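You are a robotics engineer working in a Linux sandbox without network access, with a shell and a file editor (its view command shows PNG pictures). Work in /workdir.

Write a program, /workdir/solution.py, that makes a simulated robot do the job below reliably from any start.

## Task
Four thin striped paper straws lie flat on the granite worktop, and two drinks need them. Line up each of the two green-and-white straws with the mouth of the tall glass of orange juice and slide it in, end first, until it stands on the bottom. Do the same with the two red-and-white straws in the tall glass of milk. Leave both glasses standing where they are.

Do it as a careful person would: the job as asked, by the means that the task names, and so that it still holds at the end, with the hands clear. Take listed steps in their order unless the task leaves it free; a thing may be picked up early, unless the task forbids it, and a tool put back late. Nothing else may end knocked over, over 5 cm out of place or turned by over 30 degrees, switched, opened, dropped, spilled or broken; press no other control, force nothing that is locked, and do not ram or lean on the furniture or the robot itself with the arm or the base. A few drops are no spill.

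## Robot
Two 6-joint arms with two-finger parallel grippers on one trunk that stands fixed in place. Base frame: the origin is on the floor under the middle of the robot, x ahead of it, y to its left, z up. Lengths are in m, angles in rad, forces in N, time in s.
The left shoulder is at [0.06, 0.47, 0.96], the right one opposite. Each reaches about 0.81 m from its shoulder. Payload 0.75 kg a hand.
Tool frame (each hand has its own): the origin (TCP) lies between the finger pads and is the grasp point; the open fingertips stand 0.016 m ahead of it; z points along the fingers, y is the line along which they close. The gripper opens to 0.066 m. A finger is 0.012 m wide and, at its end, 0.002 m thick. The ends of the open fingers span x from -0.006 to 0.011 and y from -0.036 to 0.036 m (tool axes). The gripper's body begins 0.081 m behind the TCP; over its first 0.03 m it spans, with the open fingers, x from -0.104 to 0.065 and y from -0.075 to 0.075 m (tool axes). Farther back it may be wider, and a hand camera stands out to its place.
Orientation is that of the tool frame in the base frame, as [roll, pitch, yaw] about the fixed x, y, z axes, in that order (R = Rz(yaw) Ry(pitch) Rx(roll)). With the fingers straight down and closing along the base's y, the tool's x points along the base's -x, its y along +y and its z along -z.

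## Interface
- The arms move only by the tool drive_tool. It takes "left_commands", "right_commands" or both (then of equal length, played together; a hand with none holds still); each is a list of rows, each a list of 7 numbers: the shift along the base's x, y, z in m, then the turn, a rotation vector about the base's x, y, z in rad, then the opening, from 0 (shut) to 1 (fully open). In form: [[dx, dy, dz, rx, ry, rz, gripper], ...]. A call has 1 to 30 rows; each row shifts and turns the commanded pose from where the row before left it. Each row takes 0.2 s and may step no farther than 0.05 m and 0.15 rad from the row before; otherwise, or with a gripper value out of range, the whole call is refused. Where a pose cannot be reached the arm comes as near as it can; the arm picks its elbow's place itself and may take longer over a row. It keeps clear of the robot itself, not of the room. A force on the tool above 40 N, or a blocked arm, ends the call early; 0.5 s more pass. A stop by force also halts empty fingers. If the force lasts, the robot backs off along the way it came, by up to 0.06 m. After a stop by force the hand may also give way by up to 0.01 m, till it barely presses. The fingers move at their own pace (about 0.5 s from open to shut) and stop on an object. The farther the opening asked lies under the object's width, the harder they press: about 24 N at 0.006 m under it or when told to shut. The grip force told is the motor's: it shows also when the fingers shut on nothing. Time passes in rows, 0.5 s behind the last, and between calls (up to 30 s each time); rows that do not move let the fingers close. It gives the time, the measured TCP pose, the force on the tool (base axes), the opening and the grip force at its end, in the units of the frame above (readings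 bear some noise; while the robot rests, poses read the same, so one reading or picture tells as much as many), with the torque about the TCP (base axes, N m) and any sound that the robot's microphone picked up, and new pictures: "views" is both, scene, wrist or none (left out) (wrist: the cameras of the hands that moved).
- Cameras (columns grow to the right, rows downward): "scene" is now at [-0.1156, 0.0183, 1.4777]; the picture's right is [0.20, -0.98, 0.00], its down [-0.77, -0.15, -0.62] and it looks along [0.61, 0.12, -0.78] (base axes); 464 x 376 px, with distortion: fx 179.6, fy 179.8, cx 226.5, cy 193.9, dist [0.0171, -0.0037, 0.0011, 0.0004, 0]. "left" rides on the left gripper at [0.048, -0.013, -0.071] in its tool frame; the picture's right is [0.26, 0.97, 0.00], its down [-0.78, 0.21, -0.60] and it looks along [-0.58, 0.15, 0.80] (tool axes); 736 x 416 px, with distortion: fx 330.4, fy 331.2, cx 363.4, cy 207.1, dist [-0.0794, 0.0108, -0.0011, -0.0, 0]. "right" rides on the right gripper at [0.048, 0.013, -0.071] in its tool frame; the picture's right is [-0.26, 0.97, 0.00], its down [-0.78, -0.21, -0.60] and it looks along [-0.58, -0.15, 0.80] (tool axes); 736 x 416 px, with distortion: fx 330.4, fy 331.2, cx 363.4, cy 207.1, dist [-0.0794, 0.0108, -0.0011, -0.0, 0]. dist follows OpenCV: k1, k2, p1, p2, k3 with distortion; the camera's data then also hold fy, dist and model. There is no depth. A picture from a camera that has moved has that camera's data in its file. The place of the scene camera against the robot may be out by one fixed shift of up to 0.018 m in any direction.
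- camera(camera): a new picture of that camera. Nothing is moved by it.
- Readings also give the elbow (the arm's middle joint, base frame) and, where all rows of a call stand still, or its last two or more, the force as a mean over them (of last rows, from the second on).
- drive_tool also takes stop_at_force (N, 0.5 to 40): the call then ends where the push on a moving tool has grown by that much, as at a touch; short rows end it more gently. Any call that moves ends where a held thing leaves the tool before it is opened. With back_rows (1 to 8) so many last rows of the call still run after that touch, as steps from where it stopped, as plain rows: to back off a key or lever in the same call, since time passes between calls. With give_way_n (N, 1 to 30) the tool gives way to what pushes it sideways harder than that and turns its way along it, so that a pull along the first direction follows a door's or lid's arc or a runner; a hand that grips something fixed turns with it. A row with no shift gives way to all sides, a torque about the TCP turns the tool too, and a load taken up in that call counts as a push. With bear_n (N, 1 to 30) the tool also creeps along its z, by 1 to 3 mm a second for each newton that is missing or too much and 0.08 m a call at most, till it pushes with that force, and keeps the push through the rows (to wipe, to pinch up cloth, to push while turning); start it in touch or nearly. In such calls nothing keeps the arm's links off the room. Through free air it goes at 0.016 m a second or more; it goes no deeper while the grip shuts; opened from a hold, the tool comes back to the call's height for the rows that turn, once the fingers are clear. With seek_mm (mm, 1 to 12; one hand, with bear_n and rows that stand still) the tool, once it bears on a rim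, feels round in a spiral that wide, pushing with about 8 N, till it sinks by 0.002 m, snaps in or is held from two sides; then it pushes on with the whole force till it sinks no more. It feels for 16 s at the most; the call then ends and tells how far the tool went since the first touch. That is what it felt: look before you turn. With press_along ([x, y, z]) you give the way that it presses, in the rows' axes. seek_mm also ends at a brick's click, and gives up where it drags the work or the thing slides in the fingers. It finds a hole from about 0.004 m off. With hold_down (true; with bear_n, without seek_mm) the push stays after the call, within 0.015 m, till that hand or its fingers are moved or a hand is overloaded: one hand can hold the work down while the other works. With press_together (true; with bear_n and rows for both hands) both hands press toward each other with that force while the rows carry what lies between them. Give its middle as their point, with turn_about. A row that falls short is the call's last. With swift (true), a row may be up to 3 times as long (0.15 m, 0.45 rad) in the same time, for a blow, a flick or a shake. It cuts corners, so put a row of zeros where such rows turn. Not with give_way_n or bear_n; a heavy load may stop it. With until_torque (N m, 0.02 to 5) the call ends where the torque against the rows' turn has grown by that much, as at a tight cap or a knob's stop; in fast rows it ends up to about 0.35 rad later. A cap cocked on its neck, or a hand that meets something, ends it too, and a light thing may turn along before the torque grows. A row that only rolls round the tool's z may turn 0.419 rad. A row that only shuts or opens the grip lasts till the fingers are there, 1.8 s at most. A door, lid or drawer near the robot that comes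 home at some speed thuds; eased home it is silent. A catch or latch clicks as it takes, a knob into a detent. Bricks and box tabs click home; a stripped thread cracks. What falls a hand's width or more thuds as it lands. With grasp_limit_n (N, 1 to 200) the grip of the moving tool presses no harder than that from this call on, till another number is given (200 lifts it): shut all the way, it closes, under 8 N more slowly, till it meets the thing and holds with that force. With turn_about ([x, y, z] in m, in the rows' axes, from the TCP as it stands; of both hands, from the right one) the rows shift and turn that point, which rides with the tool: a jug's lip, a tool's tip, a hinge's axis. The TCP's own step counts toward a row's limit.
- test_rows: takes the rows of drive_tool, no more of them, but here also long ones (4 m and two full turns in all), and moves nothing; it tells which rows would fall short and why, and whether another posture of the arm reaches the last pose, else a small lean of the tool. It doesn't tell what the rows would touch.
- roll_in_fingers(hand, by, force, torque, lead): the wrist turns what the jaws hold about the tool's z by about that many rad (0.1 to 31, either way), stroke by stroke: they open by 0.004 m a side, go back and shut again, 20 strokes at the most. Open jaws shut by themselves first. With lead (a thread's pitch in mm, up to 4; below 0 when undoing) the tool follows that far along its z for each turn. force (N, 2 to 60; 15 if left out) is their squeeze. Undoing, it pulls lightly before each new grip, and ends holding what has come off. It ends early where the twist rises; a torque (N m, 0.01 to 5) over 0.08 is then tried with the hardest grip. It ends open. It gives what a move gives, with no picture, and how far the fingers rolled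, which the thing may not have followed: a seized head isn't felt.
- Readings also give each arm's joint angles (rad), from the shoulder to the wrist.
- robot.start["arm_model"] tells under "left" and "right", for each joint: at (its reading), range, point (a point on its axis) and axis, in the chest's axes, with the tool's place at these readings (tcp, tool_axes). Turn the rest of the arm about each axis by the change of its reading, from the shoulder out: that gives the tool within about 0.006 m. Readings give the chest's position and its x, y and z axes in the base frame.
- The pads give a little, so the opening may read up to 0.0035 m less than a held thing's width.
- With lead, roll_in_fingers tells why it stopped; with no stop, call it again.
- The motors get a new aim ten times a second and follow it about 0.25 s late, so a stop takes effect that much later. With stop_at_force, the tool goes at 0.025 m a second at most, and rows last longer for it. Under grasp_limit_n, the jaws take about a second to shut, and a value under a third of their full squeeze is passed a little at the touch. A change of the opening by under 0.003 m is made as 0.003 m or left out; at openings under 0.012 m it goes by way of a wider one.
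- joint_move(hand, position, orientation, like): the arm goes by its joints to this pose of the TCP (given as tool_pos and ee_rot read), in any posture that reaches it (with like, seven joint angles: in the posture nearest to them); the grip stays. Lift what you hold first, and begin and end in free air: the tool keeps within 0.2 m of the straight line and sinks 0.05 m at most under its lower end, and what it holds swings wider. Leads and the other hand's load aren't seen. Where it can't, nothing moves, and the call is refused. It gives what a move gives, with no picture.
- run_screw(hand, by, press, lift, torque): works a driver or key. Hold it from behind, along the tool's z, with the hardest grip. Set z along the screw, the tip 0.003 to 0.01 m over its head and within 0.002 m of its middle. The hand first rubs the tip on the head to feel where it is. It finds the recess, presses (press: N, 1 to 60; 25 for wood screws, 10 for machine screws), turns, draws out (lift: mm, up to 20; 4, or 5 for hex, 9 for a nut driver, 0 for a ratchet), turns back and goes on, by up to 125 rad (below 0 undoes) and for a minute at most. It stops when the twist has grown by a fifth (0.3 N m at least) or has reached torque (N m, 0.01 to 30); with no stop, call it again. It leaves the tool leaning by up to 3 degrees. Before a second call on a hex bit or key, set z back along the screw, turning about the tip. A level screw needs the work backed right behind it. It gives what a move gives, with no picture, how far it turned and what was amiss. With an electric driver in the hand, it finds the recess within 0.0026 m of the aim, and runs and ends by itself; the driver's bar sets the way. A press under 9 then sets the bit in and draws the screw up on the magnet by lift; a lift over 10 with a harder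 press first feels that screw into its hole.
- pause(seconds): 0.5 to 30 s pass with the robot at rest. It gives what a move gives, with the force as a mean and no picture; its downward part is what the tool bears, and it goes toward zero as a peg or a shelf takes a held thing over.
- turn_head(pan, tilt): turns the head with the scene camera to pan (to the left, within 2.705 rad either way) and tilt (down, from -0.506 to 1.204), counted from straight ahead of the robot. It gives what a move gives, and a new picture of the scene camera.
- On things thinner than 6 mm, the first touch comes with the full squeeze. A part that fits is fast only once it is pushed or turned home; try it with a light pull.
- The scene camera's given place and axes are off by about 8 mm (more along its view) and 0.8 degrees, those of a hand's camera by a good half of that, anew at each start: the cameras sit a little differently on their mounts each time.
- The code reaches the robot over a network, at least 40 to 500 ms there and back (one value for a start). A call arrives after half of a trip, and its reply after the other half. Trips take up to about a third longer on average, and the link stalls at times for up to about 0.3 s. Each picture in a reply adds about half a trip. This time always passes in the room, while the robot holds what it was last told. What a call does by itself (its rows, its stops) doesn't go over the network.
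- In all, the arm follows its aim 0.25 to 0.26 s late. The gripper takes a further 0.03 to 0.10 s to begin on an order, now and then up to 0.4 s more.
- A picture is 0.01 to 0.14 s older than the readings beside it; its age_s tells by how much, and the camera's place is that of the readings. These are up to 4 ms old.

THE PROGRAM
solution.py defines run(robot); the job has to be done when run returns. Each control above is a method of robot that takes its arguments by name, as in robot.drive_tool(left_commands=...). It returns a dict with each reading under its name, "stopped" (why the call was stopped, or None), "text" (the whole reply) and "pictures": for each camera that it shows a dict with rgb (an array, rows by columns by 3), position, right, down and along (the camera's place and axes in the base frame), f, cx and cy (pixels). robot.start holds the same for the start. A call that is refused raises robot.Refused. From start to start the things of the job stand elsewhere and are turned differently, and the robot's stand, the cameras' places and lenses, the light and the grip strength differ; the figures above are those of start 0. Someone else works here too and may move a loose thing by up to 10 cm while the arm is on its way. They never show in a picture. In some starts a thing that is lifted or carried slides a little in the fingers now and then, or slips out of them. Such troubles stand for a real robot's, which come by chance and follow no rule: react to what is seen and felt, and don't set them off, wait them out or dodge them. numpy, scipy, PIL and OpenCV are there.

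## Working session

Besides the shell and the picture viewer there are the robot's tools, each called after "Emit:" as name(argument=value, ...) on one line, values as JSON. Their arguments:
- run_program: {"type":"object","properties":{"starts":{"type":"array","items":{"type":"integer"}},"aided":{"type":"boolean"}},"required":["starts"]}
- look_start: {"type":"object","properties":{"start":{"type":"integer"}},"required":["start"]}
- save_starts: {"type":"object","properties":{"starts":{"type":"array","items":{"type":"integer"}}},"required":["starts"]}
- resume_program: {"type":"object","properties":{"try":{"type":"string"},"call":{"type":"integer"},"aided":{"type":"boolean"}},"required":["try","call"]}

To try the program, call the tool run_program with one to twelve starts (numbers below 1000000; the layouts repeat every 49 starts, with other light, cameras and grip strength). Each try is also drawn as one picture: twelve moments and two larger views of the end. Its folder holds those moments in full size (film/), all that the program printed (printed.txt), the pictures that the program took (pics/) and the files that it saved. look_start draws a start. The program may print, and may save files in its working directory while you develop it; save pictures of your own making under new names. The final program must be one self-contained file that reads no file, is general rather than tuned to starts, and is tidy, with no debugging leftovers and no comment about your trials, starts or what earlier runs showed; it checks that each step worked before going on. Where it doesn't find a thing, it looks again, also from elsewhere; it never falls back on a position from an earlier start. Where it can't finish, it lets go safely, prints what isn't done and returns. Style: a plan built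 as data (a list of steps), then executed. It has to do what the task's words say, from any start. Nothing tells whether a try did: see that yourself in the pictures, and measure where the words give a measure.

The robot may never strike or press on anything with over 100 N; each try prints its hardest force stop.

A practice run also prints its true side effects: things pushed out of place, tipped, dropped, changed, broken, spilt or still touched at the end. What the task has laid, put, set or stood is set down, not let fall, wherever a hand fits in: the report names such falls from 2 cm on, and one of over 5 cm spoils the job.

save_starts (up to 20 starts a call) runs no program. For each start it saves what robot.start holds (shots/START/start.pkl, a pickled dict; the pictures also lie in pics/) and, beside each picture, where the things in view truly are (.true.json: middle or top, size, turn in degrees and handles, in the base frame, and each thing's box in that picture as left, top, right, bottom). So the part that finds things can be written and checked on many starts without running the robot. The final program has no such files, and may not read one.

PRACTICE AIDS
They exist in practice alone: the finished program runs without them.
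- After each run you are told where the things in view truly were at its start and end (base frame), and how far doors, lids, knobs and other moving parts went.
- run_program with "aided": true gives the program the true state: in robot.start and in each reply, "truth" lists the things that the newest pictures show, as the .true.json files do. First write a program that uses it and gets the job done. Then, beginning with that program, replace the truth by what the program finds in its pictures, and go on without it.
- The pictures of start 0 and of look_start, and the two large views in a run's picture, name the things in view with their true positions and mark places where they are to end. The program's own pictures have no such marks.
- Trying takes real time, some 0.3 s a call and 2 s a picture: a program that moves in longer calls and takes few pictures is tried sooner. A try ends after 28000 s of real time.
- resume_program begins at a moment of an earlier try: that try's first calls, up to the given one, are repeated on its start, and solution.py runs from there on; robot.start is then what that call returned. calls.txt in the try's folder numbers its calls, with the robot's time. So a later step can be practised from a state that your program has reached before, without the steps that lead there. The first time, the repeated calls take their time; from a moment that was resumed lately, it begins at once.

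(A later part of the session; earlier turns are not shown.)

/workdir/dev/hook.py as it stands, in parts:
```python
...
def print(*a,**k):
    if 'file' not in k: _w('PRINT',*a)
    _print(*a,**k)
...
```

```bash
cd /workdir; cat runs/023_start{1,28}/printed.txt; for s in 5; do awk '/PICK_UP/{f=1} f' runs/023_start$s/dev.txt | grep -v TRUE | cut -c1-175 | head -90; done
```

```text
stand green straw 1 in the juice: the fingers missed the straw
stand green straw 1 in the juice: the fingers met something over the worktop
stand green straw 2 in the juice: the fingers met something over the worktop
  51.9 PICK_UP ['green']
  51.9 WITHDRAW []
  51.9 PARK []
  51.9 PARK []
  63.4    #26 r p [ 0.2375 -0.504   1.2068] lag [ 5.9 -2.5  7.6] [1.2 0.1 0.5] op 66.0/66.0/0.1  q [-0.21 -0.49  1.52  0.02  2.06 -0.16]
  63.4    grasp ('left', np.float64(0.0), array([0.5042, 0.2251, 0.916 ]), array([ 0., -0., -1.]), [[0.022, -0.0, 0.013], [-0.175, -0.0, 0.013]])
  63.4 PINCH ['green']
  67.2    #27 l p [0.4997 0.2303 0.974 ] lag [-4.3  5.3 -2. ] [ 1.1  0.4 -0.2] op 36.0/36.0/0.1  q [-0.51  0.53  1.08  0.01  1.54 -2.05]
  68.2    #28 l p [0.506  0.2246 0.9762] lag [-2.6  4.8 -1.7] [1.5 0.3 0.1] op 36.0/36.0/0.1  q [-0.51  0.56  1.03  0.01  1.55 -2.06]
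  68.2         miss [ 1.8 -0.4  0.2] [ 0.4 -0.2  0.3]
  68.2    #29 PIC left ties 5 off [ 0.8 -0.1  0.4] [-0.    0.08  0.06]
  68.2    sight [[-0.5, 1.5, 0.0], [-1.2, 1.5, 0.0]] shift [-0.6  1.5  0. ]
  69.9    #30 l p [0.5034 0.2242 0.9389] lag [-2.9  2.3 -3.8] [1.4 0.3 0.3] op 26.0/25.8/0.0  q [-0.51  0.56  1.15 -0.    1.43 -2.06]
  69.9         miss [-0.3 -2.4 -2.1] [-0.1  0.   0.1]
  70.8    #31 l p [0.5033 0.2249 0.9384] lag [-3.4  0.6 -6.5] [1.3 0.4 0.2] op 26.0/25.8/0.0  q [-0.51  0.56  1.15 -0.    1.43 -2.06]
  70.8         miss [-0.4 -1.7 -2.6] [-0.   0.1 -0. ]
  70.8    #32 PIC left ties 4 off [ 1.  -0.9  0.4] [-0.05  0.06  0.04]
  70.8    sight [[0.7, -0.3, 0.0], [0.5, -0.3, 0.0]] shift [ 0.7 -0.3  0. ]
  72.0    #33 l p [0.505  0.2265 0.9325] lag [-2.7  0.8 -1.9] [1.1 0.2 0.4] op 26.0/25.8/0.2  q [-0.5   0.56  1.17 -0.    1.41 -2.05]
  72.0         miss [0.6 0.1 4.5] [-0.2 -0.2  0.1]
  72.0 FEEL_DOWN []
  73.0    #34 l p [0.5042 0.2268 0.9296] lag [-2.8  1.3 -0.8] [1. 0. 0.] op 26.0/25.8/0.0  q [-0.5   0.56  1.18  0.    1.4  -2.05]
  73.0         miss [-0.1  0.5  1.1] [-0.1 -0.2 -0.3]
  73.9    #35 l p [0.505  0.2264 0.9294] lag [-2.2  1.4  3. ] [ 0.8 -0.4 -0.2] op 26.0/25.8/0.0  q [-0.5   0.56  1.18  0.    1.39 -2.05]
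  73.9         miss [0.7 0.1 3.8] [-0.2 -0.4 -0.3]
  74.7    #36 l p [0.5049 0.2265 0.9248] lag [-1.7  1.7  2.4] [ 0.8 -0.4 -0.1] op 26.0/25.8/0.1  q [-0.5   0.57  1.18 -0.    1.39 -2.05]
  74.7         miss [ 0.5  0.2 -0.6] [-0.1  0.   0.1]
  75.5    #37 l p [0.5045 0.2267 0.9223] lag [-1.6  2.1  3.9] [ 0.7 -0.3  0.2] op 26.0/25.8/0.0  q [-0.5   0.57  1.19 -0.    1.39 -2.06]
  75.5         miss [0.1 0.4 1.5] [-0.1  0.1  0.2]
  76.4    #38 l p [0.5049 0.2267 0.9192] lag [-1.   2.5  4.9] [ 0.8 -0.3  0.3] op 26.0/25.8/0.0  q [-0.5   0.57  1.19  0.    1.38 -2.06]
  76.4         miss [0.5 0.4 1. ] [ 0.2 -0.   0.1]
  77.2    #39 l p [0.5024 0.227  0.9186] lag [-3.4  2.9 -3.6] [1.3 0.3 0.2] op 26.0/25.8/0.0  q [-0.5   0.57  1.19  0.    1.39 -2.06]
  77.2   touch at 0.0032494096717018417
  78.2    #40 l p [0.5028 0.2267 0.9185] lag [-3.   2.6 -3.7] [1.2 0.1 0.2] op 12.0/11.9/0.0  q [-0.5   0.57  1.19  0.    1.38 -2.06]
  78.2 CLOSE_ON_STRAW []
  79.3    #41 l p [0.5031 0.2263 0.92  ] lag [-2.8  2.2 -2.2] [1.2 0.1 0.2] op 5.6/6.1/0.1  q [-0.51  0.57  1.19  0.    1.39 -2.06]
  80.1    #42 l p [0.5026 0.2266 0.9199] lag [-3.2  2.5 -2.3] [1.2 0.2 0.2] op 12.0/11.9/0.1  q [-0.51  0.57  1.19  0.    1.39 -2.06]
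  81.1    #43 l p [0.503  0.2264 0.9199] lag [-2.9  2.3 -2.3] [1.2 0.1 0.2] op 5.5/6.1/0.2  q [-0.51  0.57  1.19  0.    1.39 -2.06]
  82.2    #44 l p [0.503  0.2264 0.9199] lag [-2.9  2.3 -2.3] [1.2 0.2 0.1] op 12.0/11.9/0.1  q [-0.5   0.57  1.19  0.    1.39 -2.05]
  83.0    #45 l p [0.5026 0.2258 0.9198] lag [-3.3  1.7 -2.5] [1.  0.3 0.1] op 5.4/6.1/0.0  q [-0.5   0.57  1.19 -0.    1.39 -2.05]
  84.0    #46 l p [0.5031 0.2268 0.9196] lag [-2.7  2.7 -2.6] [1.2 0.2 0. ] op 12.0/11.9/0.0  q [-0.5   0.57  1.19  0.    1.39 -2.05]
  85.2    #47 l p [0.5031 0.2268 0.9195] lag [-2.7  2.7 -2.7] [1.2 0.2 0. ] op 5.4/6.1/0.0  q [-0.5   0.57  1.19  0.    1.39 -2.05]
  86.2    #48 l p [0.5029 0.2264 0.9196] lag [-3.   2.3 -2.6] [1.1 0.2 0. ] op 12.0/11.9/0.0  q [-0.5   0.57  1.19  0.    1.39 -2.05]
  87.2    #49 l p [0.503  0.2267 0.9196] lag [-2.8  2.6 -2.6] [1.2 0.2 0. ] op 5.4/6.1/0.1  q [-0.5   0.57  1.19  0.    1.39 -2.05]
  88.3    #50 l p [0.503  0.2267 0.9196] lag [-2.8  2.6 -2.6] [1.2 0.2 0. ] op 12.0/11.9/0.1  q [-0.5   0.57  1.19  0.    1.39 -2.05]
  89.1    #51 l p [0.5029 0.2265 0.9196] lag [-2.9  2.4 -2.6] [1.2 0.2 0. ] op 5.4/6.1/0.1  q [-0.5   0.57  1.19  0.    1.39 -2.05]
  90.2    #52 l p [0.503  0.2266 0.9195] lag [-2.8  2.5 -2.7] [1.2 0.2 0. ] op 12.0/11.9/0.1  q [-0.5   0.57  1.19  0.    1.39 -2.05]
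  91.2    #53 l p [0.5031 0.2267 0.9195] lag [-2.7  2.6 -2.7] [1.2 0.2 0. ] op 5.4/6.1/0.1  q [-0.5   0.57  1.19  0.    1.39 -2.05]
  92.2    #54 l p [0.5031 0.2265 0.9195] lag [-2.8  2.4 -2.7] [1.2 0.2 0. ] op 12.0/11.9/0.1  q [-0.5   0.57  1.19  0.    1.39 -2.05]
  93.2    #55 l p [0.5031 0.2266 0.9195] lag [-2.7  2.5 -2.7] [1.2 0.2 0. ] op 5.4/6.1/0.2  q [-0.5   0.57  1.19  0.    1.39 -2.05]
  94.3    #56 l p [0.5031 0.2266 0.9195] lag [-2.7  2.5 -2.7] [1.2 0.2 0. ] op 12.0/11.9/0.0  q [-0.5   0.57  1.19  0.    1.39 -2.05]
  95.3    #57 l p [0.5032 0.2266 0.9194] lag [-2.6  2.5 -2.8] [1.2 0.2 0. ] op 5.3/6.1/0.1  q [-0.5   0.58  1.19  0.    1.39 -2.05]
  96.3    #58 l p [0.5032 0.2265 0.9194] lag [-2.7  2.4 -2.8] [1.2 0.2 0. ] op 12.0/11.9/0.1  q [-0.5   0.58  1.19  0.    1.39 -2.05]
  97.4    #59 l p [0.5032 0.2266 0.9194] lag [-2.6  2.5 -2.8] [1.3 0.2 0. ] op 5.3/6.1/0.0  q [-0.5   0.58  1.19  0.    1.39 -2.05]
  98.3    #60 l p [0.5029 0.2259 0.9194] lag [-3.   1.8 -2.9] [1.1 0.3 0. ] op 12.0/11.9/0.1  q [-0.5   0.58  1.19  0.    1.39 -2.05]
  99.3    #61 l p [0.5039 0.2263 0.9186] lag [-2.   2.1 -3.6] [ 1.2  0.1 -0.1] op 5.3/6.1/0.7  q [-0.5   0.58  1.19  0.    1.39 -2.05]
 100.4    #62 l p [0.5028 0.2268 0.9186] lag [-3.   2.7 -3.7] [1.3 0.4 0. ] op 12.0/12.2/0.0  q [-0.5   0.58  1.19  0.    1.39 -2.05]
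 101.2    #63 l p [0.5033 0.2267 0.9187] lag [-2.5  2.6 -3.5] [ 1.3  0.2 -0.1] op 5.3/6.5/0.0  q [-0.5   0.58  1.19  0.    1.39 -2.05]
 102.2    #64 l p [0.503  0.2261 0.9187] lag [-2.9  2.  -3.6] [0.9 0.3 0. ] op 12.0/12.2/0.0  q [-0.5   0.58  1.19 -0.    1.39 -2.05]
 103.3    #65 l p [0.5031 0.2263 0.9189] lag [-2.8  2.2 -3.3] [ 1.2  0.3 -0.1] op 5.3/4.4/0.0  q [-0.5   0.58  1.19  0.    1.39 -2.05]
 104.3    #66 l p [0.5027 0.2266 0.9189] lag [-3.1  2.5 -3.3] [ 1.2  0.3 -0.1] op 12.0/11.6/0.0  q [-0.5   0.57  1.19  0.    1.39 -2.05]
 105.3    #67 l p [0.5034 0.2264 0.919 ] lag [-2.5  2.3 -3.2] [ 1.2  0.2 -0.1] op 5.3/5.1/0.1  q [-0.5   0.58  1.19  0.    1.39 -2.05]
 106.4    #68 l p [0.503  0.2266 0.919 ] lag [-2.8  2.5 -3.2] [ 1.2  0.3 -0.1] op 12.0/12.2/0.0  q [-0.5   0.58  1.19  0.    1.39 -2.05]
 107.2    #69 l p [0.5038 0.2262 0.9186] lag [-2.1  2.1 -3.6] [ 1.   0.1 -0.1] op 5.2/6.1/0.1  q [-0.5   0.58  1.19  0.    1.38 -2.05]
 108.2    #70 l p [0.5026 0.2264 0.9189] lag [-3.3  2.3 -3.4] [ 1.2  0.4 -0.1] op 12.0/12.2/0.0  q [-0.5   0.58  1.19  0.    1.39 -2.05]
 109.3    #71 l p [0.5031 0.2262 0.9189] lag [-2.8  2.1 -3.3] [ 1.1  0.2 -0.1] op 5.2/4.4/0.0  q [-0.5   0.58  1.19  0.    1.39 -2.05]
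 110.1    #72 l p [0.5032 0.2263 0.9189] lag [-2.7  2.1 -3.3] [ 1.3  0.1 -0.1] op 12.0/12.2/0.1  q [-0.51  0.58  1.19  0.01  1.39 -2.05]
 111.1    #73 l p [0.5029 0.2257 0.9188] lag [-3.   1.6 -3.4] [ 1.1  0.2 -0.1] op 5.2/4.4/0.1  q [-0.51  0.58  1.19  0.    1.39 -2.05]
 112.2    #74 l p [0.5033 0.2265 0.9189] lag [-2.5  2.3 -3.3] [ 1.3  0.1 -0.1] op 12.0/12.2/0.1  q [-0.51  0.58  1.19  0.01  1.39 -2.05]
 113.2    #75 l p [0.5032 0.2263 0.9188] lag [-2.7  2.2 -3.4] [ 1.1  0.2 -0.1] op 5.2/4.8/0.0  q [-0.5   0.58  1.19  0.    1.39 -2.05]
 114.2    #76 l p [0.5032 0.2262 0.919 ] lag [-2.7  2.1 -3.2] [ 1.2  0.1 -0.1] op 12.0/11.6/0.0  q [-0.51  0.57  1.19  0.    1.39 -2.05]
 114.2 PRINT stand green straw 1 in the juice: the fingers missed the straw
 114.2 RECOVER []
 115.3    #77 l p [0.5026 0.2266 0.919 ] lag [-3.2  2.5 -3.2] [ 1.3  0.3 -0.1] op 26.0/25.8/0.1  q [-0.51  0.57  1.19  0.    1.39 -2.05]
 116.6    #78 l p [0.5036 0.2256 0.9922] lag [ -2.3   1.4 -10.2] [ 1.6  0.9 -0.1] op 26.0/25.8/0.0  q [-0.51  0.57  0.96  0.    1.64 -2.05]
 116.6         miss [ 0.8 -0.9 -6.8] [ 0.3  0.7 -0. ]
 116.6 PICK_UP ['green']
 116.6 WITHDRAW []
 116.6 PARK []
 120.1    #79 l p [0.2256 0.4964 1.2013] lag [ 4.9 -1.   4.7] [-0.7  0.2  0.2] op 66.0/65.6/0.1  q [ 0.22 -0.5   1.54 -0.06  2.1   0.17]
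 120.1 PARK []
 120.1    grasp ('left', np.float64(0.0), array([0.3079, 0.2495, 0.916 ]), array([ 0., -0., -1.]), [[0.022, -0.0, 0.013], [-0.175, -0.0, 0.013]])
 120.1 PINCH ['green']
 123.3    #80 l p [0.3077 0.251  0.9821] lag [-0.1  1.5  6.3] [-0.4 -0.9 -0.1] op 36.0/35.7/0.1  q [-0.73 -0.07  1.91  0.01  1.29 -1.23]
 123.3    #81 PIC left ties 5 off [ 0.5 -0.6  0.7] [-0.11  0.03 -0.12]
 123.3    sight [[2.0, 0.3, 0.0], [1.7, 0.9, 0.0]] shift [2.  0.3 0. ]
 124.8    #82 l p [0.3089 0.2489 0.941 ] lag [-1.1  0.4  6.4] [-0.3 -1.1 -0.4] op 26.0/25.8/0.0  q [-0.73 -0.01  1.98  0.    1.17 -1.23]
 124.8         miss [-0.9 -1.  -0. ] [ 0.1 -0.2 -0.2]
 124.8    #83 PIC left ties 3 off [ 0.3 -0.5 -0. ] [-0.02  0.03 -0.06]
 124.8    sight [[-1.3, -1.7, 0.0], [-1.7, -0.9, 0.0]] shift [-1.3 -1.6  0. ]
```

```bash
cd /workdir; cat > dev/closings.py <<'E'
import re,sys,glob
for f in sorted(glob.glob('/workdir/runs/%s_start*/dev.txt'%sys.argv[1])):
    L=open(f).read().split('\n');print(f.split('/')[-2])
    for i,l in enumerate(L):
        if 'CLOSE_ON_STRAW' in l:
            t=[x for x in L[i-4:i] if 'touch at' in x];out=[];z=None
            for m in L[i+1:]:
                if ' #' not in m and 'miss' not in m: break
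                r=re.search(r'#(\d+) (\w) p \[(.*?)\].*op ([\d.]+)/([\d.]+)/([\d.]+)',m)
                if r and float(r[4])<10:
                    out.append('%s/%s/%s'%(r[4],r[5],r[6]));z=z or (r[1],r[2],r[3].split()[2])
            print('  ',z,'touch %.1f'%(1e3*float(t[-1].split()[-1])) if t else '',' '.join(out))
E
python dev/closings.py 023
```

```text
023_start0
   ('41', 'l', '0.913') touch -2.5 5.6/5.6/2.0 5.6/5.6/2.3
   ('108', 'l', '0.9164') touch 2.1 5.6/6.0/0.0 5.5/6.0/0.0 5.4/6.1/0.0 5.4/6.1/0.0 5.4/6.2/0.0 5.4/6.2/0.1 5.4/6.2/0.1 5.4/6.1/0.0 5.3/4.8/0.2 5.3/5.4/0.0 5.3/4.9/1.5 5.3/4.8/1.5
   ('197', 'r', '0.9151') touch -1.0 5.6/7.0/0.7 5.5/5.8/0.4 5.4/5.5/1.0 5.4/5.5/1.0
   ('249', 'r', '0.9172') touch 1.2 5.6/5.5/2.1 5.6/5.5/1.3
023_start1
   ('40', 'l', '0.9171') touch 1.5 5.6/6.1/0.0 5.5/6.1/0.0 5.4/6.1/0.1 5.4/6.1/0.1 5.4/6.1/0.1 5.4/6.1/0.1 5.4/6.1/0.0 5.4/6.1/0.1 5.3/6.1/0.1 5.3/6.1/0.0 5.3/6.1/0.0 5.3/6.1/0.0 5.3/6.1/0.1 5.3/6.1/0.0 5.2/6.1/0.0 5.2/6.1/0.1 5.2/6.1/0.1 5.2/6.1/0.0
   ('106', 'l', '0.9151') touch -0.9 5.6/6.8/0.9 5.5/5.4/0.9 5.4/5.4/1.9 5.4/5.4/1.3
023_start18
   ('40', 'l', '0.916') touch 0.1 5.6/5.9/0.1 5.5/6.2/0.0 5.4/6.2/0.1 5.4/6.2/0.1 5.4/5.3/2.1 5.4/5.3/2.3
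   ('91', 'l', '0.9137') touch -2.3 5.6/5.6/1.6 5.6/5.6/1.7
   ('139', 'r', '0.915') touch -1.1 5.6/6.7/0.8 5.5/5.3/1.7 5.5/5.3/1.3
   ('197', 'r', '0.9152') touch -1.0 5.6/5.6/1.0 5.6/5.9/0.8
023_start21
   ('39', 'r', '0.9212') touch 3.2 5.6/5.9/0.1 5.5/5.9/0.0 5.4/5.9/0.0 5.4/5.9/0.0 5.4/5.9/0.1 5.4/5.9/0.0 5.4/5.9/0.2 5.4/5.9/0.3 5.3/5.9/0.0 5.3/5.9/0.1 5.3/5.9/0.1 5.3/5.9/0.0 5.3/5.9/0.1 5.3/5.9/0.0 5.2/5.9/0.0 5.2/5.9/0.1 5.2/5.9/0.1 5.2/5.7/0.0
   ('89', 'r', '0.9169') touch 0.4 5.6/5.4/0.1 5.5/5.4/0.9 5.4/5.4/1.7 5.4/5.4/2.2
   ('143', 'l', '0.9163') touch 1.8 5.6/5.4/0.7 5.5/5.4/2.8 5.5/5.4/2.4
   ('192', 'r', '0.9162') touch 0.0 5.6/5.7/2.1 5.6/5.7/2.7
   ('239', 'r', '0.9169') touch 1.4 5.6/5.4/1.4 5.6/5.4/0.9
023_start22
   ('40', 'l', '0.916') touch -0.0 5.6/6.8/1.8 5.5/5.3/1.3 5.5/5.3/1.1
   ('90', 'l', '0.9142') touch -1.5 5.6/6.1/0.1 5.5/5.5/0.4 5.4/5.3/2.2 5.4/5.3/1.8
023_start27
   ('39', 'l', '0.9159') touch -0.2 5.6/5.9/0.2 5.5/5.5/0.2 5.4/5.5/0.5 5.4/5.5/0.9 5.4/5.5/1.7 5.4/5.5/1.9
   ('99', 'l', '0.9163') touch 2.6 5.6/5.5/1.5 5.6/5.5/1.1
   ('146', 'r', '0.9153') touch -0.6 5.6/6.6/0.7 5.5/5.5/2.0 5.5/5.5/2.1
   ('197', 'r', '0.9152') touch -0.8 5.6/6.2/0.2 5.5/5.9/1.4 5.5/5.9/0.1
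   ('258', 'r', '0.9153') touch -0.7 5.6/6.6/1.7 5.5/5.5/2.0 5.5/5.5/2.0
023_start28
   ('39', 'l', '0.9156') touch -0.3 5.6/6.2/1.2 5.5/5.5/0.4 5.4/5.5/1.0 5.4/5.5/0.9
023_start31
   ('40', 'l', '0.9155') touch -0.7 5.6/7.3/3.0 5.5/6.3/1.7 5.4/5.9/0.1 5.4/5.6/0.8 5.4/5.3/1.7 5.4/5.3/2.3
   ('101', 'l', '0.919') touch 1.6 5.6/5.6/0.0 5.5/5.3/0.0 5.4/6.3/0.1 5.4/6.3/0.0 5.4/4.6/0.1 5.4/5.3/0.1 5.4/4.6/0.0 5.4/4.9/0.0 5.3/5.9/0.0 5.3/5.6/0.0 5.3/5.3/0.0 5.3/5.3/0.4 5.3/5.9/0.1 5.3/6.3/0.1 5.2/5.3/2.7 5.2/5.3/3.4
023_start40
   ('41', 'l', '0.9131') touch -2.5 5.6/6.6/1.9 5.5/5.3/1.7 5.5/5.3/1.2
   ('87', 'l', '0.9147') touch -0.9 5.6/6.3/0.1 5.5/6.6/0.5 5.4/5.3/1.6 5.4/5.3/2.0
   ('140', 'r', '0.9147') touch -1.1 5.6/6.3/0.0 5.5/6.3/0.0 5.4/5.6/0.0 5.4/5.3/2.0 5.4/5.3/1.9
023_start44
   ('43', 'l', '0.9155') touch -0.5 5.6/5.8/1.3 5.6/5.8/0.7
   ('90', 'l', '0.9156') touch 0.0 5.6/5.6/1.5 5.6/5.6/1.5
   ('141', 'r', '0.9142') touch -1.7 5.6/7.8/3.7 5.5/6.2/0.0 5.4/5.8/0.1 5.4/5.4/1.8 5.4/5.4/1.2
   ('196', 'r', '0.9154') touch -0.1 5.6/6.2/0.1 5.5/6.1/0.0 5.4/5.8/0.1 5.4/5.4/2.1 5.4/5.4/2.7
023_start5
   ('41', 'l', '0.92') touch 3.2 5.6/6.1/0.1 5.5/6.1/0.2 5.4/6.1/0.0 5.4/6.1/0.0 5.4/6.1/0.1 5.4/6.1/0.1 5.4/6.1/0.1 5.4/6.1/0.2 5.3/6.1/0.1 5.3/6.1/0.0 5.3/6.1/0.7 5.3/6.5/0.0 5.3/4.4/0.0 5.3/5.1/0.1 5.2/6.1/0.1 5.2/4.4/0.0 5.2/4.4/0.1 5.2/4.8/0.0
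   ('92', 'l', '0.9148') touch -1.6 5.6/6.1/0.0 5.5/4.8/0.2 5.4/5.8/0.0 5.4/5.1/2.9 5.4/5.1/2.7
023_start8
   ('41', 'l', '0.9168') touch 0.7 5.6/5.9/0.1 5.5/5.3/1.6 5.5/5.3/2.5
   ('91', 'l', '0.916') touch -0.2 5.6/6.2/0.8 5.5/6.4/0.0 5.4/5.3/1.9 5.4/5.3/1.6
   ('146', 'r', '0.9161') touch 0.4 5.6/6.4/0.7 5.5/6.4/0.1 5.4/5.3/2.1 5.4/5.1/2.9
```

```bash
cd /workdir; cat > dev/feels.py <<'E'
import re,sys,glob
for f in sorted(glob.glob('/workdir/runs/%s_start*/dev.txt'%sys.argv[1])):
    L=[l for l in open(f).read().split('\n') if 'TRUE' not in l];print(f.split('/')[-2]);ctx=''
    for i,l in enumerate(L):
        for k in ('PINCH','SLIDE_DOWN','LAY_DOWN'):
            if k in l: ctx=k
        if 'FEEL_DOWN' in l and (len(sys.argv)<3 or ctx==sys.argv[2]):
            out=[]
            for m in L[i-2:]:
                if 'touch at' in m: out.append('T %.1f'%(1e3*float(m.split()[-1])));break
                if 'PRINT' in m: break
                r=re.search(r'#(\d+) (\w) p \[(.*?)\] lag \[(.*?)\]',m)
                if r: out.append('%.1f(%s)'%(1e3*(float(r[3].split()[2])-.916),r[4].split()[2]));n=r[1]+r[2]
            print('  ',ctx[:3],n,' '.join(out))
E
python dev/feels.py 023 PINCH
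```

```text
023_start0
   PIN 39l 11.9(6.9) 7.5(6.5) 4.0(7.) -0.6(6.4) -3.0(8.1) -3.0(12.) -3.0(5.5) T -2.5
   PIN 104l 10.4(5.1) 2.5(1.2) 1.8(4.6) 1.9(0.3) T 2.2
   PIN 104l T 2.2
   PIN 195r 12.8(7.2) 8.5(6.9) 5.0(7.4) 1.2(7.6) -1.0(9.4) -1.0(13.4) -0.8(6.1) T -1.0
   PIN 245r 13.2(7.6) 9.1(7.5) 5.6(8.1) 1.9(8.4) 2.0(12.4) 2.0(6.5) T 2.1
   PIN 245r T 2.1
023_start1
   PIN 38l 15.4(7.2) 10.1(5.9) 6.2(6.) 4.5(8.3) 1.5(9.3) 1.1(4.5) T 1.5
   PIN 88l 17.5(-9.3) 17.5(-5.3) 21.5(2.7) 33.6(1.8) T 21.5
   PIN 104l 12.3(9.6) 7.5(8.8) 3.2(8.5) -0.9(8.4) -0.9(12.4) -0.9(7.4) T -0.9
023_start18
   PIN 38l 13.9(5.8) 8.6(4.4) 4.2(4.) 1.1(4.9) 0.1(7.9) 0.1(3.) T 0.1
   PIN 89l 12.5(3.6) 8.6(3.8) 5.0(4.1) 0.7(3.8) -2.3(4.9) -2.3(8.8) -2.3(2.7) T -2.3
   PIN 137r 11.3(8.1) 6.9(7.7) 3.7(8.5) -0.8(8.) -1.1(11.7) -1.0(6.8) T -1.1
   PIN 195r 10.5(8.5) 6.3(8.3) 2.2(8.2) -0.9(9.1) -1.0(13.2) -0.9(7.3) T -1.0
023_start21
   PIN 37r 8.2(-20.5) 8.3(-16.5) 3.4(-17.4) 5.0(-19.9) T 3.2
   PIN 87r 10.4(-7.3) 3.8(-9.8) 1.7(-7.9) 0.5(-5.1) 0.8(-10.5) T 0.4
   PIN 139l 14.8(6.2) 5.1(0.5) 2.6(2.) 2.6(6.1) 2.6(-0.5) T 2.9
   PIN 139l T 2.9
   PIN 190r 12.5(6.1) 7.2(4.8) 3.4(5.) 0.3(5.9) 0.2(9.8) 0.1(3.7) T 0.0
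   PIN 237r 8.6(-4.9) 6.3(-3.2) 0.7(-4.8) 0.8(-0.6) 0.8(-5.9) T 1.4
023_start22
   PIN 38l 14.4(6.6) 7.2(3.3) 4.1(4.3) 0.1(4.3) 0.0(8.2) 0.0(2.3) T -0.0
   PIN 88l 12.3(7.1) 5.4(4.2) 2.5(5.3) -1.2(5.6) -1.5(9.3) -1.4(3.2) T -1.5
023_start27
   PIN 37l 13.4(8.2) 8.8(7.6) 4.6(7.4) 0.6(7.4) -0.2(10.6) -0.2(6.4) T -0.2
   PIN 94l 10.4(-1.5) 4.9(-3.) 4.9(1.) 4.4(4.4) 4.3(8.3) 5.2(-3.) T 5.7
   PIN 94l T 5.7
   PIN 144r 14.6(7.6) 10.5(7.5) 6.1(7.1) 2.0(6.9) -0.7(8.2) -0.6(12.2) -0.7(5.9) T -0.6
   PIN 195r 11.4(8.8) 7.5(8.8) 3.8(9.1) -0.8(8.6) -0.8(12.4) -0.8(7.6) T -0.8
   PIN 256r 12.8(10.) 8.1(9.2) 3.9(9.) 0.0(9.2) -0.7(12.5) -0.6(8.) T -0.7
023_start28
   PIN 37l 12.8(7.3) 8.2(6.7) 5.1(7.6) 1.5(8.) -0.3(10.2) -0.3(5.7) T -0.3
   PIN 87l 17.2(-12.7) 16.1(-9.8) 16.3(-5.6) 16.2(-1.8) 20.7(-9.2) T 16.9
023_start31
   PIN 38l 11.3(5.6) 7.0(5.3) 2.7(5.) -0.7(5.6) -0.7(9.6) -0.7(4.) T -0.7
   PIN 95l 8.1(-6.2) 8.4(-1.8) 4.8(-1.4) 4.9(2.7) 2.9(4.7) 4.2(-5.9) T 3.4
   PIN 95l T 3.4
023_start40
   PIN 39l 13.5(9.2) 7.0(6.7) 3.6(7.3) -0.8(6.9) -2.9(8.8) -3.0(12.7) -3.0(5.7) T -2.5
   PIN 85l 12.1(6.9) 7.7(6.5) 3.0(5.8) -1.3(5.5) -1.5(9.3) -1.4(4.6) T -0.9
   PIN 138r 12.8(8.1) 8.4(7.7) 4.8(8.1) 1.5(8.8) -1.5(9.8) -1.1(14.2) -1.1(6.7) T -1.1
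023_start44
   PIN 41l 13.0(0.8) 12.0(3.8) 5.6(1.4) 3.8(3.6) -0.5(3.3) -0.5(7.3) -0.4(-0.1) T -0.5
   PIN 85l 13.0(2.5) 5.2(-1.3) 2.5(-0.) 1.7(3.2) 1.6(-2.4) T 2.1
   PIN 85l T 2.1
   PIN 139r 11.8(7.2) 7.6(7.) 3.7(7.2) -1.0(6.5) -1.7(9.8) -1.7(5.5) T -1.7
   PIN 192r 11.9(8.5) 7.6(8.2) 4.2(8.8) 0.7(9.3) 0.6(13.2) 0.7(7.3) T 0.8
   PIN 192r T 0.8
023_start5
   PIN 39l 16.5(-1.9) 13.6(-0.8) 13.4(3.) 8.8(2.4) 6.3(3.9) 3.2(4.9) 2.6(-3.6) T 3.2
   PIN 90l 11.6(6.) 8.0(6.3) 3.7(6.1) 0.7(7.1) -1.6(8.8) -1.6(12.8) -1.2(5.3) T -1.6
023_start8
   PIN 39l 17.3(6.) 12.0(4.7) 7.6(4.3) 2.1(2.8) 0.7(5.3) 0.7(9.5) 0.8(1.8) T 0.7
   PIN 89l 13.2(6.1) 8.9(5.7) 4.8(5.6) 0.1(4.9) -0.2(8.6) -0.1(4.1) T -0.2
   PIN 144r 14.2(7.) 9.8(6.6) 5.4(6.1) 0.7(5.5) 0.4(9.1) 0.4(4.5) T 0.4
```

```bash
cd /workdir; awk '/#196 /{f=1} f' runs/023_start27/dev.txt | grep -v "TRUE.*1\.0[01][0-9]*\], 'size" | cut -c1-215 | head -75
```

```text
 448.2    #196 r p [ 0.317  -0.199   0.9152] lag [-1.  -3.2  7.7] [0.5 1.1 0. ] op 12.0/12.1/0.8  q [ 0.81  0.15  1.88  0.    1.12 -0.97]
 448.2 CLOSE_ON_STRAW []
 450.0    #197 r p [ 0.3173 -0.1988  0.9152] lag [-0.7 -3.1  7.7] [0.4 1.  0.1] op 5.6/6.2/0.2  q [ 0.81  0.15  1.88 -0.    1.12 -0.97]
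 451.4    #198 r p [ 0.3164 -0.1991  0.9154] lag [-1.6 -3.3  7.9] [0.2 1.2 0. ] op 12.0/12.1/0.0  q [ 0.81  0.15  1.87  0.    1.13 -0.97]
 452.8    #199 r p [ 0.3167 -0.1991  0.9154] lag [-1.3 -3.3  7.9] [0.2 1.2 0. ] op 5.5/5.9/1.4  q [ 0.81  0.15  1.87  0.    1.13 -0.97]
 454.3    #200 r p [ 0.3164 -0.1997  0.9774] lag [-1.6 -3.9 -9.6] [-1.4  2.9 -0. ] op 5.5/5.9/0.1 foot [ 0.2804 -0.0288  0.96  ] q [ 0.81  0.1   1.72  0.    1.37 -0.97]
 454.3         miss [ -0.8  -1.1 -21.9] [-1.6  1.6  0. ]
 454.3 LOOK_AT []
 459.2    #201 l p [0.2468 0.0272 1.1693] lag [0.  2.6 0.3] [0.1 1.1 0.1] op 66.0/65.9/0.1  q [-1.14  0.31  0.8  -0.06  1.72  0.24]
 459.2    #202 PIC left ties 10 off [ 0.4  0.7 -0.5] [-0.06 -0.09  0.03]
 459.2    #203 PIC right ties 5 off [0.6 0.3 0.3] [-0.04 -0.02 -0.06]
 459.2    find_held [202, 203] red -> [[0.008, 0.0037, 0.0157], [-0.1846, 0.0012, 0.0571]]
 459.2 LINE_UP ['red']
 459.2 PARK []
 515.9    #204 l p [0.2355 0.5029 1.204 ] lag [4.4 1.7 5. ] [-1.2 -0.3 -0.3] op 66.0/65.9/0.1  q [ 0.23 -0.5   1.54 -0.04  2.05  0.25]
 525.4    #206 r p [ 0.5033 -0.0014  1.2692] lag [-0.9 -0.2 -3.9] [-2.3  0.6 -0.5] op 5.5/5.9/0.0 foot [0.5103 0.0014 1.0761] q [0.69 0.47 0.67 0.56 0.81 2.59]
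 526.6    #207 r p [0.5061 0.0005 1.2739] lag [ 1.1  1.6 -2.9] [-1.6  0.8 -0.7] op 5.5/5.9/0.0 foot [0.5145 0.0127 1.0812] q [0.68 0.48 0.68 0.63 0.76 2.55]
 526.6         miss [1.4 4.  1.2] [ 0.7  0.2 -0.1]
 527.8    #208 r p [0.5084 0.0007 1.2641] lag [  5.3   3.6 -11.5] [-1.8  1.6 -1. ] op 5.5/5.9/0.0 foot [0.5148 0.01   1.0712] q [0.68 0.47 0.71 0.63 0.76 2.55]
 527.8         miss [ 1.7  1.3 -8.8] [-0.2  0.8 -0.4]
 529.1    #209 r p [0.5064 0.0006 1.2664] lag [  7.5   5.4 -17.7] [-2.3  2.3 -0.8] op 5.5/5.9/0.0 foot [0.513  0.0091 1.0735] q [0.68 0.48 0.69 0.63 0.78 2.55]
 529.1         miss [-0.2  0.4 -6.5] [-0.5  0.7  0.2]
 529.1 LOOK_AT []
 532.8    #210 l p [0.4135 0.1708 1.2033] lag [-0.4  4.9  0.3] [-0.   1.3  0.2] op 66.0/65.9/0.1  q [-0.54  0.25  0.81 -0.37  1.73  0.25]
 532.8    #211 PIC left ties 10 off [ 0.5  0.8 -0.2] [-0.05  0.01  0.03]
 532.8    find_glass [211] milk -> [0.5188, 0.0056, 1.05]
 532.8    #212 PIC right ties 0 off [0. 0. 0.] [-0.  0.  0.]
 532.8    find_held [211, 212] red -> None
 532.8 PRINT stand red straw 2 in the milk: the straw is not seen in the fingers
 532.8 RECOVER []
 532.8 LOOK_AT []
 539.2    #213 l p [0.3651 0.0815 1.3225] lag [  9.8  -6.4 -15.4] [1.7 1.2 0.9] op 66.0/65.9/0.0  q [-0.74  0.17  0.72 -0.41  1.37 -1.47]
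 539.2    #214 PIC left ties 10 off [0.6 0.1 0.2] [-0.01 -0.01  0.06]
 539.2    #215 PIC right ties 0 off [0. 0. 0.] [ 0. -0.  0.]
 539.2    find_held [214, 215] red -> None
 539.2 INSPECT_GLASS ['red']
 539.2 LOOK_AT []
 545.8    #216 l p [0.5573 0.1683 1.2142] lag [-0.4  0.1  1. ] [1.6 0.  0.8] op 66.0/65.9/0.1  q [-0.2   0.54  0.9  -1.49  1.36 -1.72]
 545.8    #217 PIC left ties 10 off [0.4 0.4 0.5] [ 0.07 -0.02  0.04]
 545.8 LOOK_AT []
 549.2    #218 r p [ 0.6197 -0.1457  1.2269] lag [ 1.3 -0.2  4.7] [-1.8  0.1 -0.4] op 66.0/65.9/0.1  q [0.33 0.51 0.76 0.9  0.88 2.81]
 549.2    #219 PIC right ties 10 off [0.9 0.2 0.6] [-0.12  0.02 -0.01]
 549.2    find_glass [217, 219] milk -> [0.5199, 0.0051, 1.05]
 549.2    find_standing [217, 219] red -> [[[0.514, 0.0041, 0.9184], [0.5545, 0.0213, 1.1104]]]
 549.2 LOOK_AROUND []
 549.2 PARK []
 557.0    #220 r p [ 0.2414 -0.5089  1.2051] lag [ 5.1 -2.1  6.4] [ 1.6 -0.2 -0. ] op 66.0/65.9/0.1  q [-0.21 -0.49  1.52 -0.01  2.02 -0.19]
 561.6    #221 l p [0.2784 0.4237 1.206 ] lag [ 5.  -1.7  3.6] [-1.  -0.2  0. ] op 66.0/65.9/0.0  q [-0.17 -0.41  1.47 -0.03  1.95 -0.51]
 561.6    #222 PIC left ties 5 off [0.5 0.4 0.9] [-0.05  0.12  0.01]
 565.5    #223 l p [0.412  0.2242 1.1962] lag [0.1 3.8 1.5] [-0.6  0.8  0.3] op 66.0/65.9/0.0  q [-0.59  0.23  0.8  -0.03  1.89 -0.07]
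 565.5    #224 PIC left ties 10 off [0.1 1.2 0.6] [-0.01  0.01  0.07]
 570.8    #225 l p [0.4702 0.2246 1.2298] lag [-0.8 -0.9  1.1] [ 0.9 -0.1 -0.1] op 66.0/65.9/0.1  q [-0.54  0.31  0.62  0.01  1.75 -1.87]
 570.8    #226 PIC left ties 8 off [0.4 0.5 0.7] [-0.02  0.02  0.06]
 580.4    #228 l p [0.4581 0.4418 1.237 ] lag [ 6.2 -1.  -4.8] [0.4 3.  0.1] op 66.0/65.9/0.0  q [-0.06 -0.18  1.3  -0.    1.36  2.53]
 580.4    #229 PIC left ties 10 off [-0.   0.8  0.6] [0.01 0.02 0.06]
 584.4    #230 l p [0.5554 0.2077 1.2742] lag [ 2.2  4.3 -1. ] [1.4 1.9 0.2] op 66.0/65.9/0.1  q [-0.48  0.4   0.5  -0.01  1.36  2.24]
 584.4    #231 PIC left ties 10 off [0.  1.5 0.5] [-0.04  0.    0.07]
 584.4 PARK []
 591.5    #232 l p [0.236  0.5026 1.2033] lag [4.6 1.6 4.4] [-0.9 -0.2 -0.6] op 66.0/65.9/0.0  q [ 0.23 -0.5   1.54 -0.03  2.05  0.25]
 593.8    #233 r p [ 0.2772 -0.431   1.2081] lag [-2.9 -3.1  5.6] [ 0.7 -0.1  0.2] op 66.0/65.9/0.1  q [ 0.19 -0.43  1.48 -0.03  1.93  0.55]
 593.8    #234 PIC right ties 7 off [ 5.2 -2.2  0.1] [ 0.65  0.6  -0.02]
 597.8    #235 r p [ 0.4141 -0.2201  1.199 ] lag [-2.2 -5.4  3.1] [ 0.6  1.2 -0.2] op 66.0/65.9/0.1  q [ 0.62  0.23  0.79 -0.02  1.87  0.13]
 597.8    #236 PIC right ties 9 off [-0.3 -0.5  0.7] [-0.06 -0.03  0.03]
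 603.0    #237 r p [ 0.4731 -0.2206  1.2344] lag [-1.4 -1.   2.8] [-1.1  0.   0.1] op 66.0/65.9/0.1  q [ 0.57  0.31  0.6  -0.06  1.73  1.92]
 603.0    #238 PIC right ties 8 off [0.2 0.2 1.1] [-0.07  0.06  0.08]
 613.0    #240 r p [ 0.4648 -0.4422  1.2435] lag [ 7.1 -0.6 -3.2] [-0.3  2.9 -0.4] op 66.0/65.9/0.0  q [ 0.09 -0.17  1.29 -0.05  1.33 -2.47]
 613.0    #241 PIC right ties 10 off [-0.3 -0.1  1.2] [-0.05 -0.15  0.05]
 617.4    #242 r p [ 0.5546 -0.1991  1.2804] lag [ 0.6 -2.8  0.1] [-1.3  2.  -0.2] op 66.0/65.9/0.0  q [ 0.51  0.4   0.48 -0.04  1.34 -2.18]
 617.4    #243 PIC right ties 10 off [-0.3 -0.8  0.6] [-0.14 -0.11  0.22]
 617.4    find_glass [222, 224, 226, 229, 231, 234, 236, 238, 241, 243] juice -> [0.476, 0.0973, 1.05]
 617.4    find_lying [222, 224, 226, 229, 231, 234, 236, 238, 241, 243] green -> []
 617.4    find_glass [222, 224, 226, 229, 231, 234, 236, 238, 241, 243] milk -> [0.52, 0.0065, 1.05]
 617.4    find_lying [222, 224, 226, 229, 231, 234, 236, 238, 241, 243] red -> [[[0.3216, -0.2211, 0.903], [0.2812, -0.0283, 0.903]]]
 617.4 PICK_UP ['red']
 617.4 WITHDRAW []
```

```bash
cd /workdir; python dev/feels.py 023 SLIDE_DOWN; python - <<'E'
import pickle
EV,_=pickle.load(open('/workdir/runs/023_start18/log.pkl','rb'))
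for n in list(range(33,40))+list(range(190,197)):
    d=EV[n][2];h='left' if 'left_commands' in EV[n][1] else 'right'
    if h+'_tool_pos' in d: print(n,d[h+'_tool_pos'],d[h+'_contact_force'])
E
```

```text
023_start0
   SLI 85l 178.5(3.3) 174.4(3.1) 170.1(2.9) 169.4(6.3) 168.3(0.7) T 2.0
   SLI 173l 184.7(3.6) 180.4(3.3) 176.4(3.2) 172.5(3.4) 169.8(4.6) 166.8(5.7) 165.9(1.3) T -6.4
   SLI 223r 188.9(6.8) 184.2(6.1) 180.2(6.1) 175.8(5.7) 173.2(7.1) 169.6(7.5) 168.6(3.6) T -7.0
   SLI 270r 181.7(6.3) 178.5(7.1) 174.1(6.7) 172.5(9.1) 169.2(9.8) 167.5(3.6) T -2.1
023_start1
023_start18
   SLI 67l 185.3(4.) 180.2(2.9) 176.2(3.) 172.9(3.7) 172.7(7.5) 170.4(-0.4) T -0.0
   SLI 117l 184.6(0.5) 181.7(1.6) 178.3(2.2) 174.1(2.) 172.9(4.8) 171.9(-1.5) T -1.1
   SLI 175r 188.6(3.2) 184.8(3.5) 182.5(5.2) 177.8(4.5) 174.4(5.1) 172.8(7.5) 170.5(-0.1) T -4.5
   SLI 222r 180.7(5.1) 176.8(5.2) 171.5(4.) 170.1(6.6) 167.8(8.4) 165.1(0.3) T -1.4
023_start21
   SLI 118r 183.6(0.9) 181.2(2.5) 176.2(1.4) 173.5(2.8) 171.3(4.7) 168.8(-2.7) T -3.4
   SLI 169l 165.8(-7.9) 160.7(-9.1) 160.3(-5.4) 159.7(-10.6) T 2.0
   SLI 216r 189.0(7.3) 184.5(6.9) 180.3(6.7) 177.5(7.8) 173.3(7.5) 172.6(10.7) 171.9(5.1) T -4.3
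   SLI 263r 189.4(3.2) 183.1(0.9) 182.3(4.1) 181.6(-0.8) T 4.8
023_start22
   SLI 67l 184.4(2.9) 180.0(2.5) 177.0(3.5) 175.9(6.4) 174.3(-0.1) T 3.5
023_start27
   SLI 70l 188.0(5.2) 183.8(5.) 179.9(5.1) 175.5(4.7) 175.0(8.2) 173.9(2.6) T -0.5
   SLI 122l 193.9(3.) 187.7(0.8) 183.9(1.) 180.0(1.1) 178.8(3.8) 178.4(-0.6) T -1.2
   SLI 174r 186.9(5.3) 182.4(4.8) 177.8(4.3) 174.3(4.8) 171.6(5.9) 171.1(9.4) 169.0(1.1) T -4.0
   SLI 285r 183.6(4.6) 177.9(3.) 174.1(3.2) 171.8(4.8) 171.6(8.6) 170.0(0.3) T 0.8
023_start28
   SLI 66l 184.7(4.9) 179.9(4.) 175.8(3.9) 172.3(4.4) 171.1(7.2) 169.4(1.2) T -2.2
023_start31
   SLI 73l 187.6(2.2) 177.8(-3.5) 176.6(-0.7) 173.7(0.4) 172.0(-6.2) T 1.1
   SLI 153l 182.3(2.9) 177.5(2.1) 173.4(2.) 172.2(4.8) 170.9(7.5) 169.6(-0.3) T -0.2
023_start40
   SLI 65l 181.4(6.1) 176.4(5.) 172.5(5.1) 168.0(4.7) 167.1(7.6) 163.9(8.5) 161.5(1.3) T -4.5
   SLI 117l 181.7(5.9) 176.7(4.9) 172.9(5.1) 169.7(5.9) 168.5(8.7) 166.7(2.1) T -1.7
023_start44
   SLI 65l 189.4(3.9) 184.7(3.2) 181.4(4.) 177.1(3.7) 174.9(5.5) 172.0(6.6) 170.1(0.3) T -5.0
   SLI 119l 199.2(3.6) 190.8(-0.8) 188.5(0.9) 184.1(0.5) 179.5(-0.) 177.3(1.7) 175.4(3.8) 173.1(-4.1) T -4.6
   SLI 172r 179.6(5.6) 174.6(4.7) 171.8(5.8) 170.4(8.6) 168.6(1.9) T 1.9
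   SLI 225r 186.4(5.9) 181.9(5.3) 177.5(4.9) 173.7(5.1) 173.6(9.) 172.7(3.) T -0.2
023_start5
023_start8
   SLI 68l 196.5(4.5) 192.0(4.) 188.3(4.3) 183.6(3.5) 180.1(4.1) 180.1(2.4) T -5.1
   SLI 119l 183.1(5.3) 178.6(4.7) 174.7(4.8) 174.0(8.1) 172.1(1.9) T 2.4
   SLI 175r 184.2(5.3) 179.3(4.4) 175.5(4.5) 172.8(5.9) 172.6(9.6) 170.5(1.2) T 0.6
33 [0.3732, 0.236, 0.9311] [0.3, -2.2, 6.1]
34 [0.3743, 0.2361, 0.9257] [2.0, -1.2, 6.7]
35 [0.3744, 0.2364, 0.9213] [0.3, 0.9, 5.3]
36 [0.373, 0.2362, 0.9182] [2.7, -1.0, 6.3]
37 [0.3735, 0.2358, 0.9172] [3.2, -0.9, 15.7]
38 [0.3731, 0.236, 0.9172] [-3.6, 3.1, 1.0]
39 [0.3727, 0.2352, 0.9172] [-3.7, 4.6, 2.8]
190 [0.3278, -0.1986, 0.9274] [2.1, 1.2, 6.4]
191 [0.3273, -0.1993, 0.9232] [2.0, 3.1, 6.4]
192 [0.3299, -0.2004, 0.9191] [0.4, 2.4, 7.6]
193 [0.3299, -0.2003, 0.916] [5.0, 2.8, 14.2]
194 [0.3301, -0.2004, 0.916] [6.1, 2.8, 19.7]
195 [0.3298, -0.2004, 0.9161] [2.1, 0.8, 8.2]
196 [0.3289, -0.2, 0.9161] [1.7, -1.2, 3.6]
```

```bash
cd /workdir; cat > dev/squeeze.py <<'E'
import re,sys,glob
for f in sorted(glob.glob('/workdir/runs/%s_start*/dev.txt'%sys.argv[1])):
    out=[];print(f.split('/')[-2])
    for l in open(f):
        r=re.search(r'op ([\d.]+)/([\d.]+)/([\d.]+) foot',l)
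        if r and float(r[1])<10: out.append(r[3]);op=r[2]
        if out and ('LET_GO' in l or 'PINCH' in l or 'END' in l): print('   ',op,' '.join(out));out=[]
E
python dev/squeeze.py 023
```

```text
023_start0
    5.8 2.3 2.2 2.0 2.2 2.3 2.4 2.3 1.6 2.1 2.0 2.5 2.3 2.4 2.2 2.5 1.6 1.8 2.1 2.3 2.5 2.2 2.2 2.8
    4.8 1.5 1.5 1.2 0.9 1.2 1.3 1.3 1.1 0.8 0.8 1.1 1.0 0.9 0.6 0.7 1.4 0.9 1.0 0.9 1.1 1.3 1.0 0.8 0.9 1.0 1.1 1.5
    5.8 1.0 0.9 0.4 1.2 0.3 1.2 0.3 1.0 1.3 1.1 1.2 0.8 1.4 1.2 1.0 1.3 1.3
    5.5 1.3 2.1 1.9 2.0 2.0 1.6 1.6 2.6 1.6 2.3 1.3 1.8 1.2 2.2 1.4 1.7
023_start1
023_start18
    5.3 2.3 2.2 2.1 1.8 3.1 2.5 2.2 2.9 2.0 2.6 2.4 2.7 2.6 3.5
    5.6 1.7 1.1 1.0 1.5 1.3 1.3 1.2 1.2 1.0 1.8 1.6 0.9 1.1 1.7 0.8 1.0 1.1 1.3 1.1 1.6 1.1
    5.3 1.3 1.8 1.9 1.4 1.0 1.8 2.0 1.9 1.6 1.1 1.8 1.9 1.5 1.3 1.4 2.2 1.5 1.7 1.6 1.1 2.1 1.5
    5.9 0.8 1.2 0.5 1.0 0.7 1.1 1.3 1.3 1.2 1.2 1.0 1.2 1.1 1.2 1.2 1.2 0.7 2.0 1.7
023_start21
    5.4 2.2 1.6 1.7 2.2 1.6 1.9 2.1 1.5 1.6 1.7 1.7 1.5 1.5 1.8 2.3 1.9 1.7 2.7 2.3
    5.4 2.4 2.9 3.1 3.0 2.7 2.7 3.2 2.4 3.3 3.0 2.6 2.5 3.1 2.8 2.7 3.0 2.1 3.1 2.5
    5.7 2.7 2.2 1.8 2.0 1.9 2.1 2.2 2.4 1.6 2.2 2.0 1.7 2.0 2.0 2.3 2.3 2.2 2.4
    5.4 0.9 0.8 0.8 1.6 0.5 1.4 0.3 1.0 1.2 0.9 0.8 0.9 0.7 1.5 0.9 1.1 0.9 0.7 1.1
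023_start22
    5.5 1.1 1.0 1.5 1.4 1.1 1.4 1.5 1.5 1.7 1.6 1.3 1.1 1.4 1.2 0.9 1.2 0.9 1.3 1.7
023_start27
    5.5 1.9 1.5 2.4 1.8 2.3 1.7 1.7 2.3 1.6 2.1 1.6 2.7 1.8 2.1 1.7 1.5 1.2 2.2
    5.5 1.1 0.7 1.3 0.8 0.9 0.7 0.8 0.8 0.8 0.9 0.8 0.9 0.9 1.0 1.5 1.1 1.1 1.0
    5.5 2.1 1.5 1.2 2.1 1.4 2.2 1.5 1.4 1.9 1.7 1.2 1.5 1.8 1.9 1.3 1.9 2.5 2.0 1.5 2.2
    5.9 0.1 0.0 0.0 0.0 0.0
    5.5 2.0 1.4 1.9 2.2 2.2 2.4 2.2 1.6 1.8 1.7 2.0 1.6 2.3 1.6 1.9 1.5 2.1 2.4 1.9
023_start28
    5.9 0.9 1.4 0.5 1.1 0.5 1.4 1.1 0.6 1.2 1.7 1.5 1.2 1.2 0.9 1.1 0.8 2.1 2.0
023_start31
    5.6 2.3 1.2 1.1 1.8 1.4 1.8 1.5 1.6 2.3 1.2 1.2 1.7 1.4 1.9 1.5 1.4 1.2 1.4 0.9 2.4
    5.3 3.4 3.0 2.4 3.3 2.5 2.7 2.5 2.7 2.7 2.7 2.9 3.1 2.3 2.5 2.9 2.7 3.8 2.8
023_start40
    5.3 1.2 1.2 1.7 1.4 1.3 1.7 1.3 1.7 1.8 1.4 1.1 1.5 1.6 1.7 1.9 1.7
    5.3 2.0 1.9 1.3 1.3 1.7 1.1 1.3 2.0 1.8 2.1 1.3 1.9 1.9 1.9 1.7 1.5 1.1 1.5 1.6 2.3 2.7
023_start44
    5.8 0.7 0.8 1.4 0.9 1.8 1.1 1.3 1.4 1.5 0.9 1.7 1.1 1.4 1.3 1.4 1.8 1.7
    5.6 1.5 1.1 1.4 1.7 1.8 1.8 1.3 1.6 1.2 1.4 1.6 2.2 2.0 1.8 1.5 1.8 1.5 1.5 1.4 1.7 1.6 1.8 1.8 1.4
    5.4 1.2 2.0 1.7 1.6 1.8 2.2 1.2 1.8 1.3 1.4 1.3 1.1 1.7 1.7 1.0 1.4 1.4 1.2 1.7 2.1
    5.4 2.7 2.2 2.0 2.1 2.9 2.3 2.1 2.4 2.0 2.3 2.6 1.8 1.9 1.8 2.5 1.8 1.4 2.2
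023_start5
023_start8
    5.4 2.5 2.1 1.4 1.7 1.9 2.2 1.8 1.6 2.0 1.0 2.4 1.9 1.9 2.6 1.6 2.2 1.7 1.8 1.8
    5.4 1.6 2.6 2.3 1.8 2.0 2.0 2.0 1.7 2.4 1.9 1.7 1.6 2.1 1.7 1.7 1.7 2.1 2.3
    5.4 2.9 2.6 2.6 2.8 2.9 2.6 2.7 2.4 2.6 3.0 2.7 3.2 2.7 2.7 2.6 2.7 2.4 2.9 2.3 3.6
```

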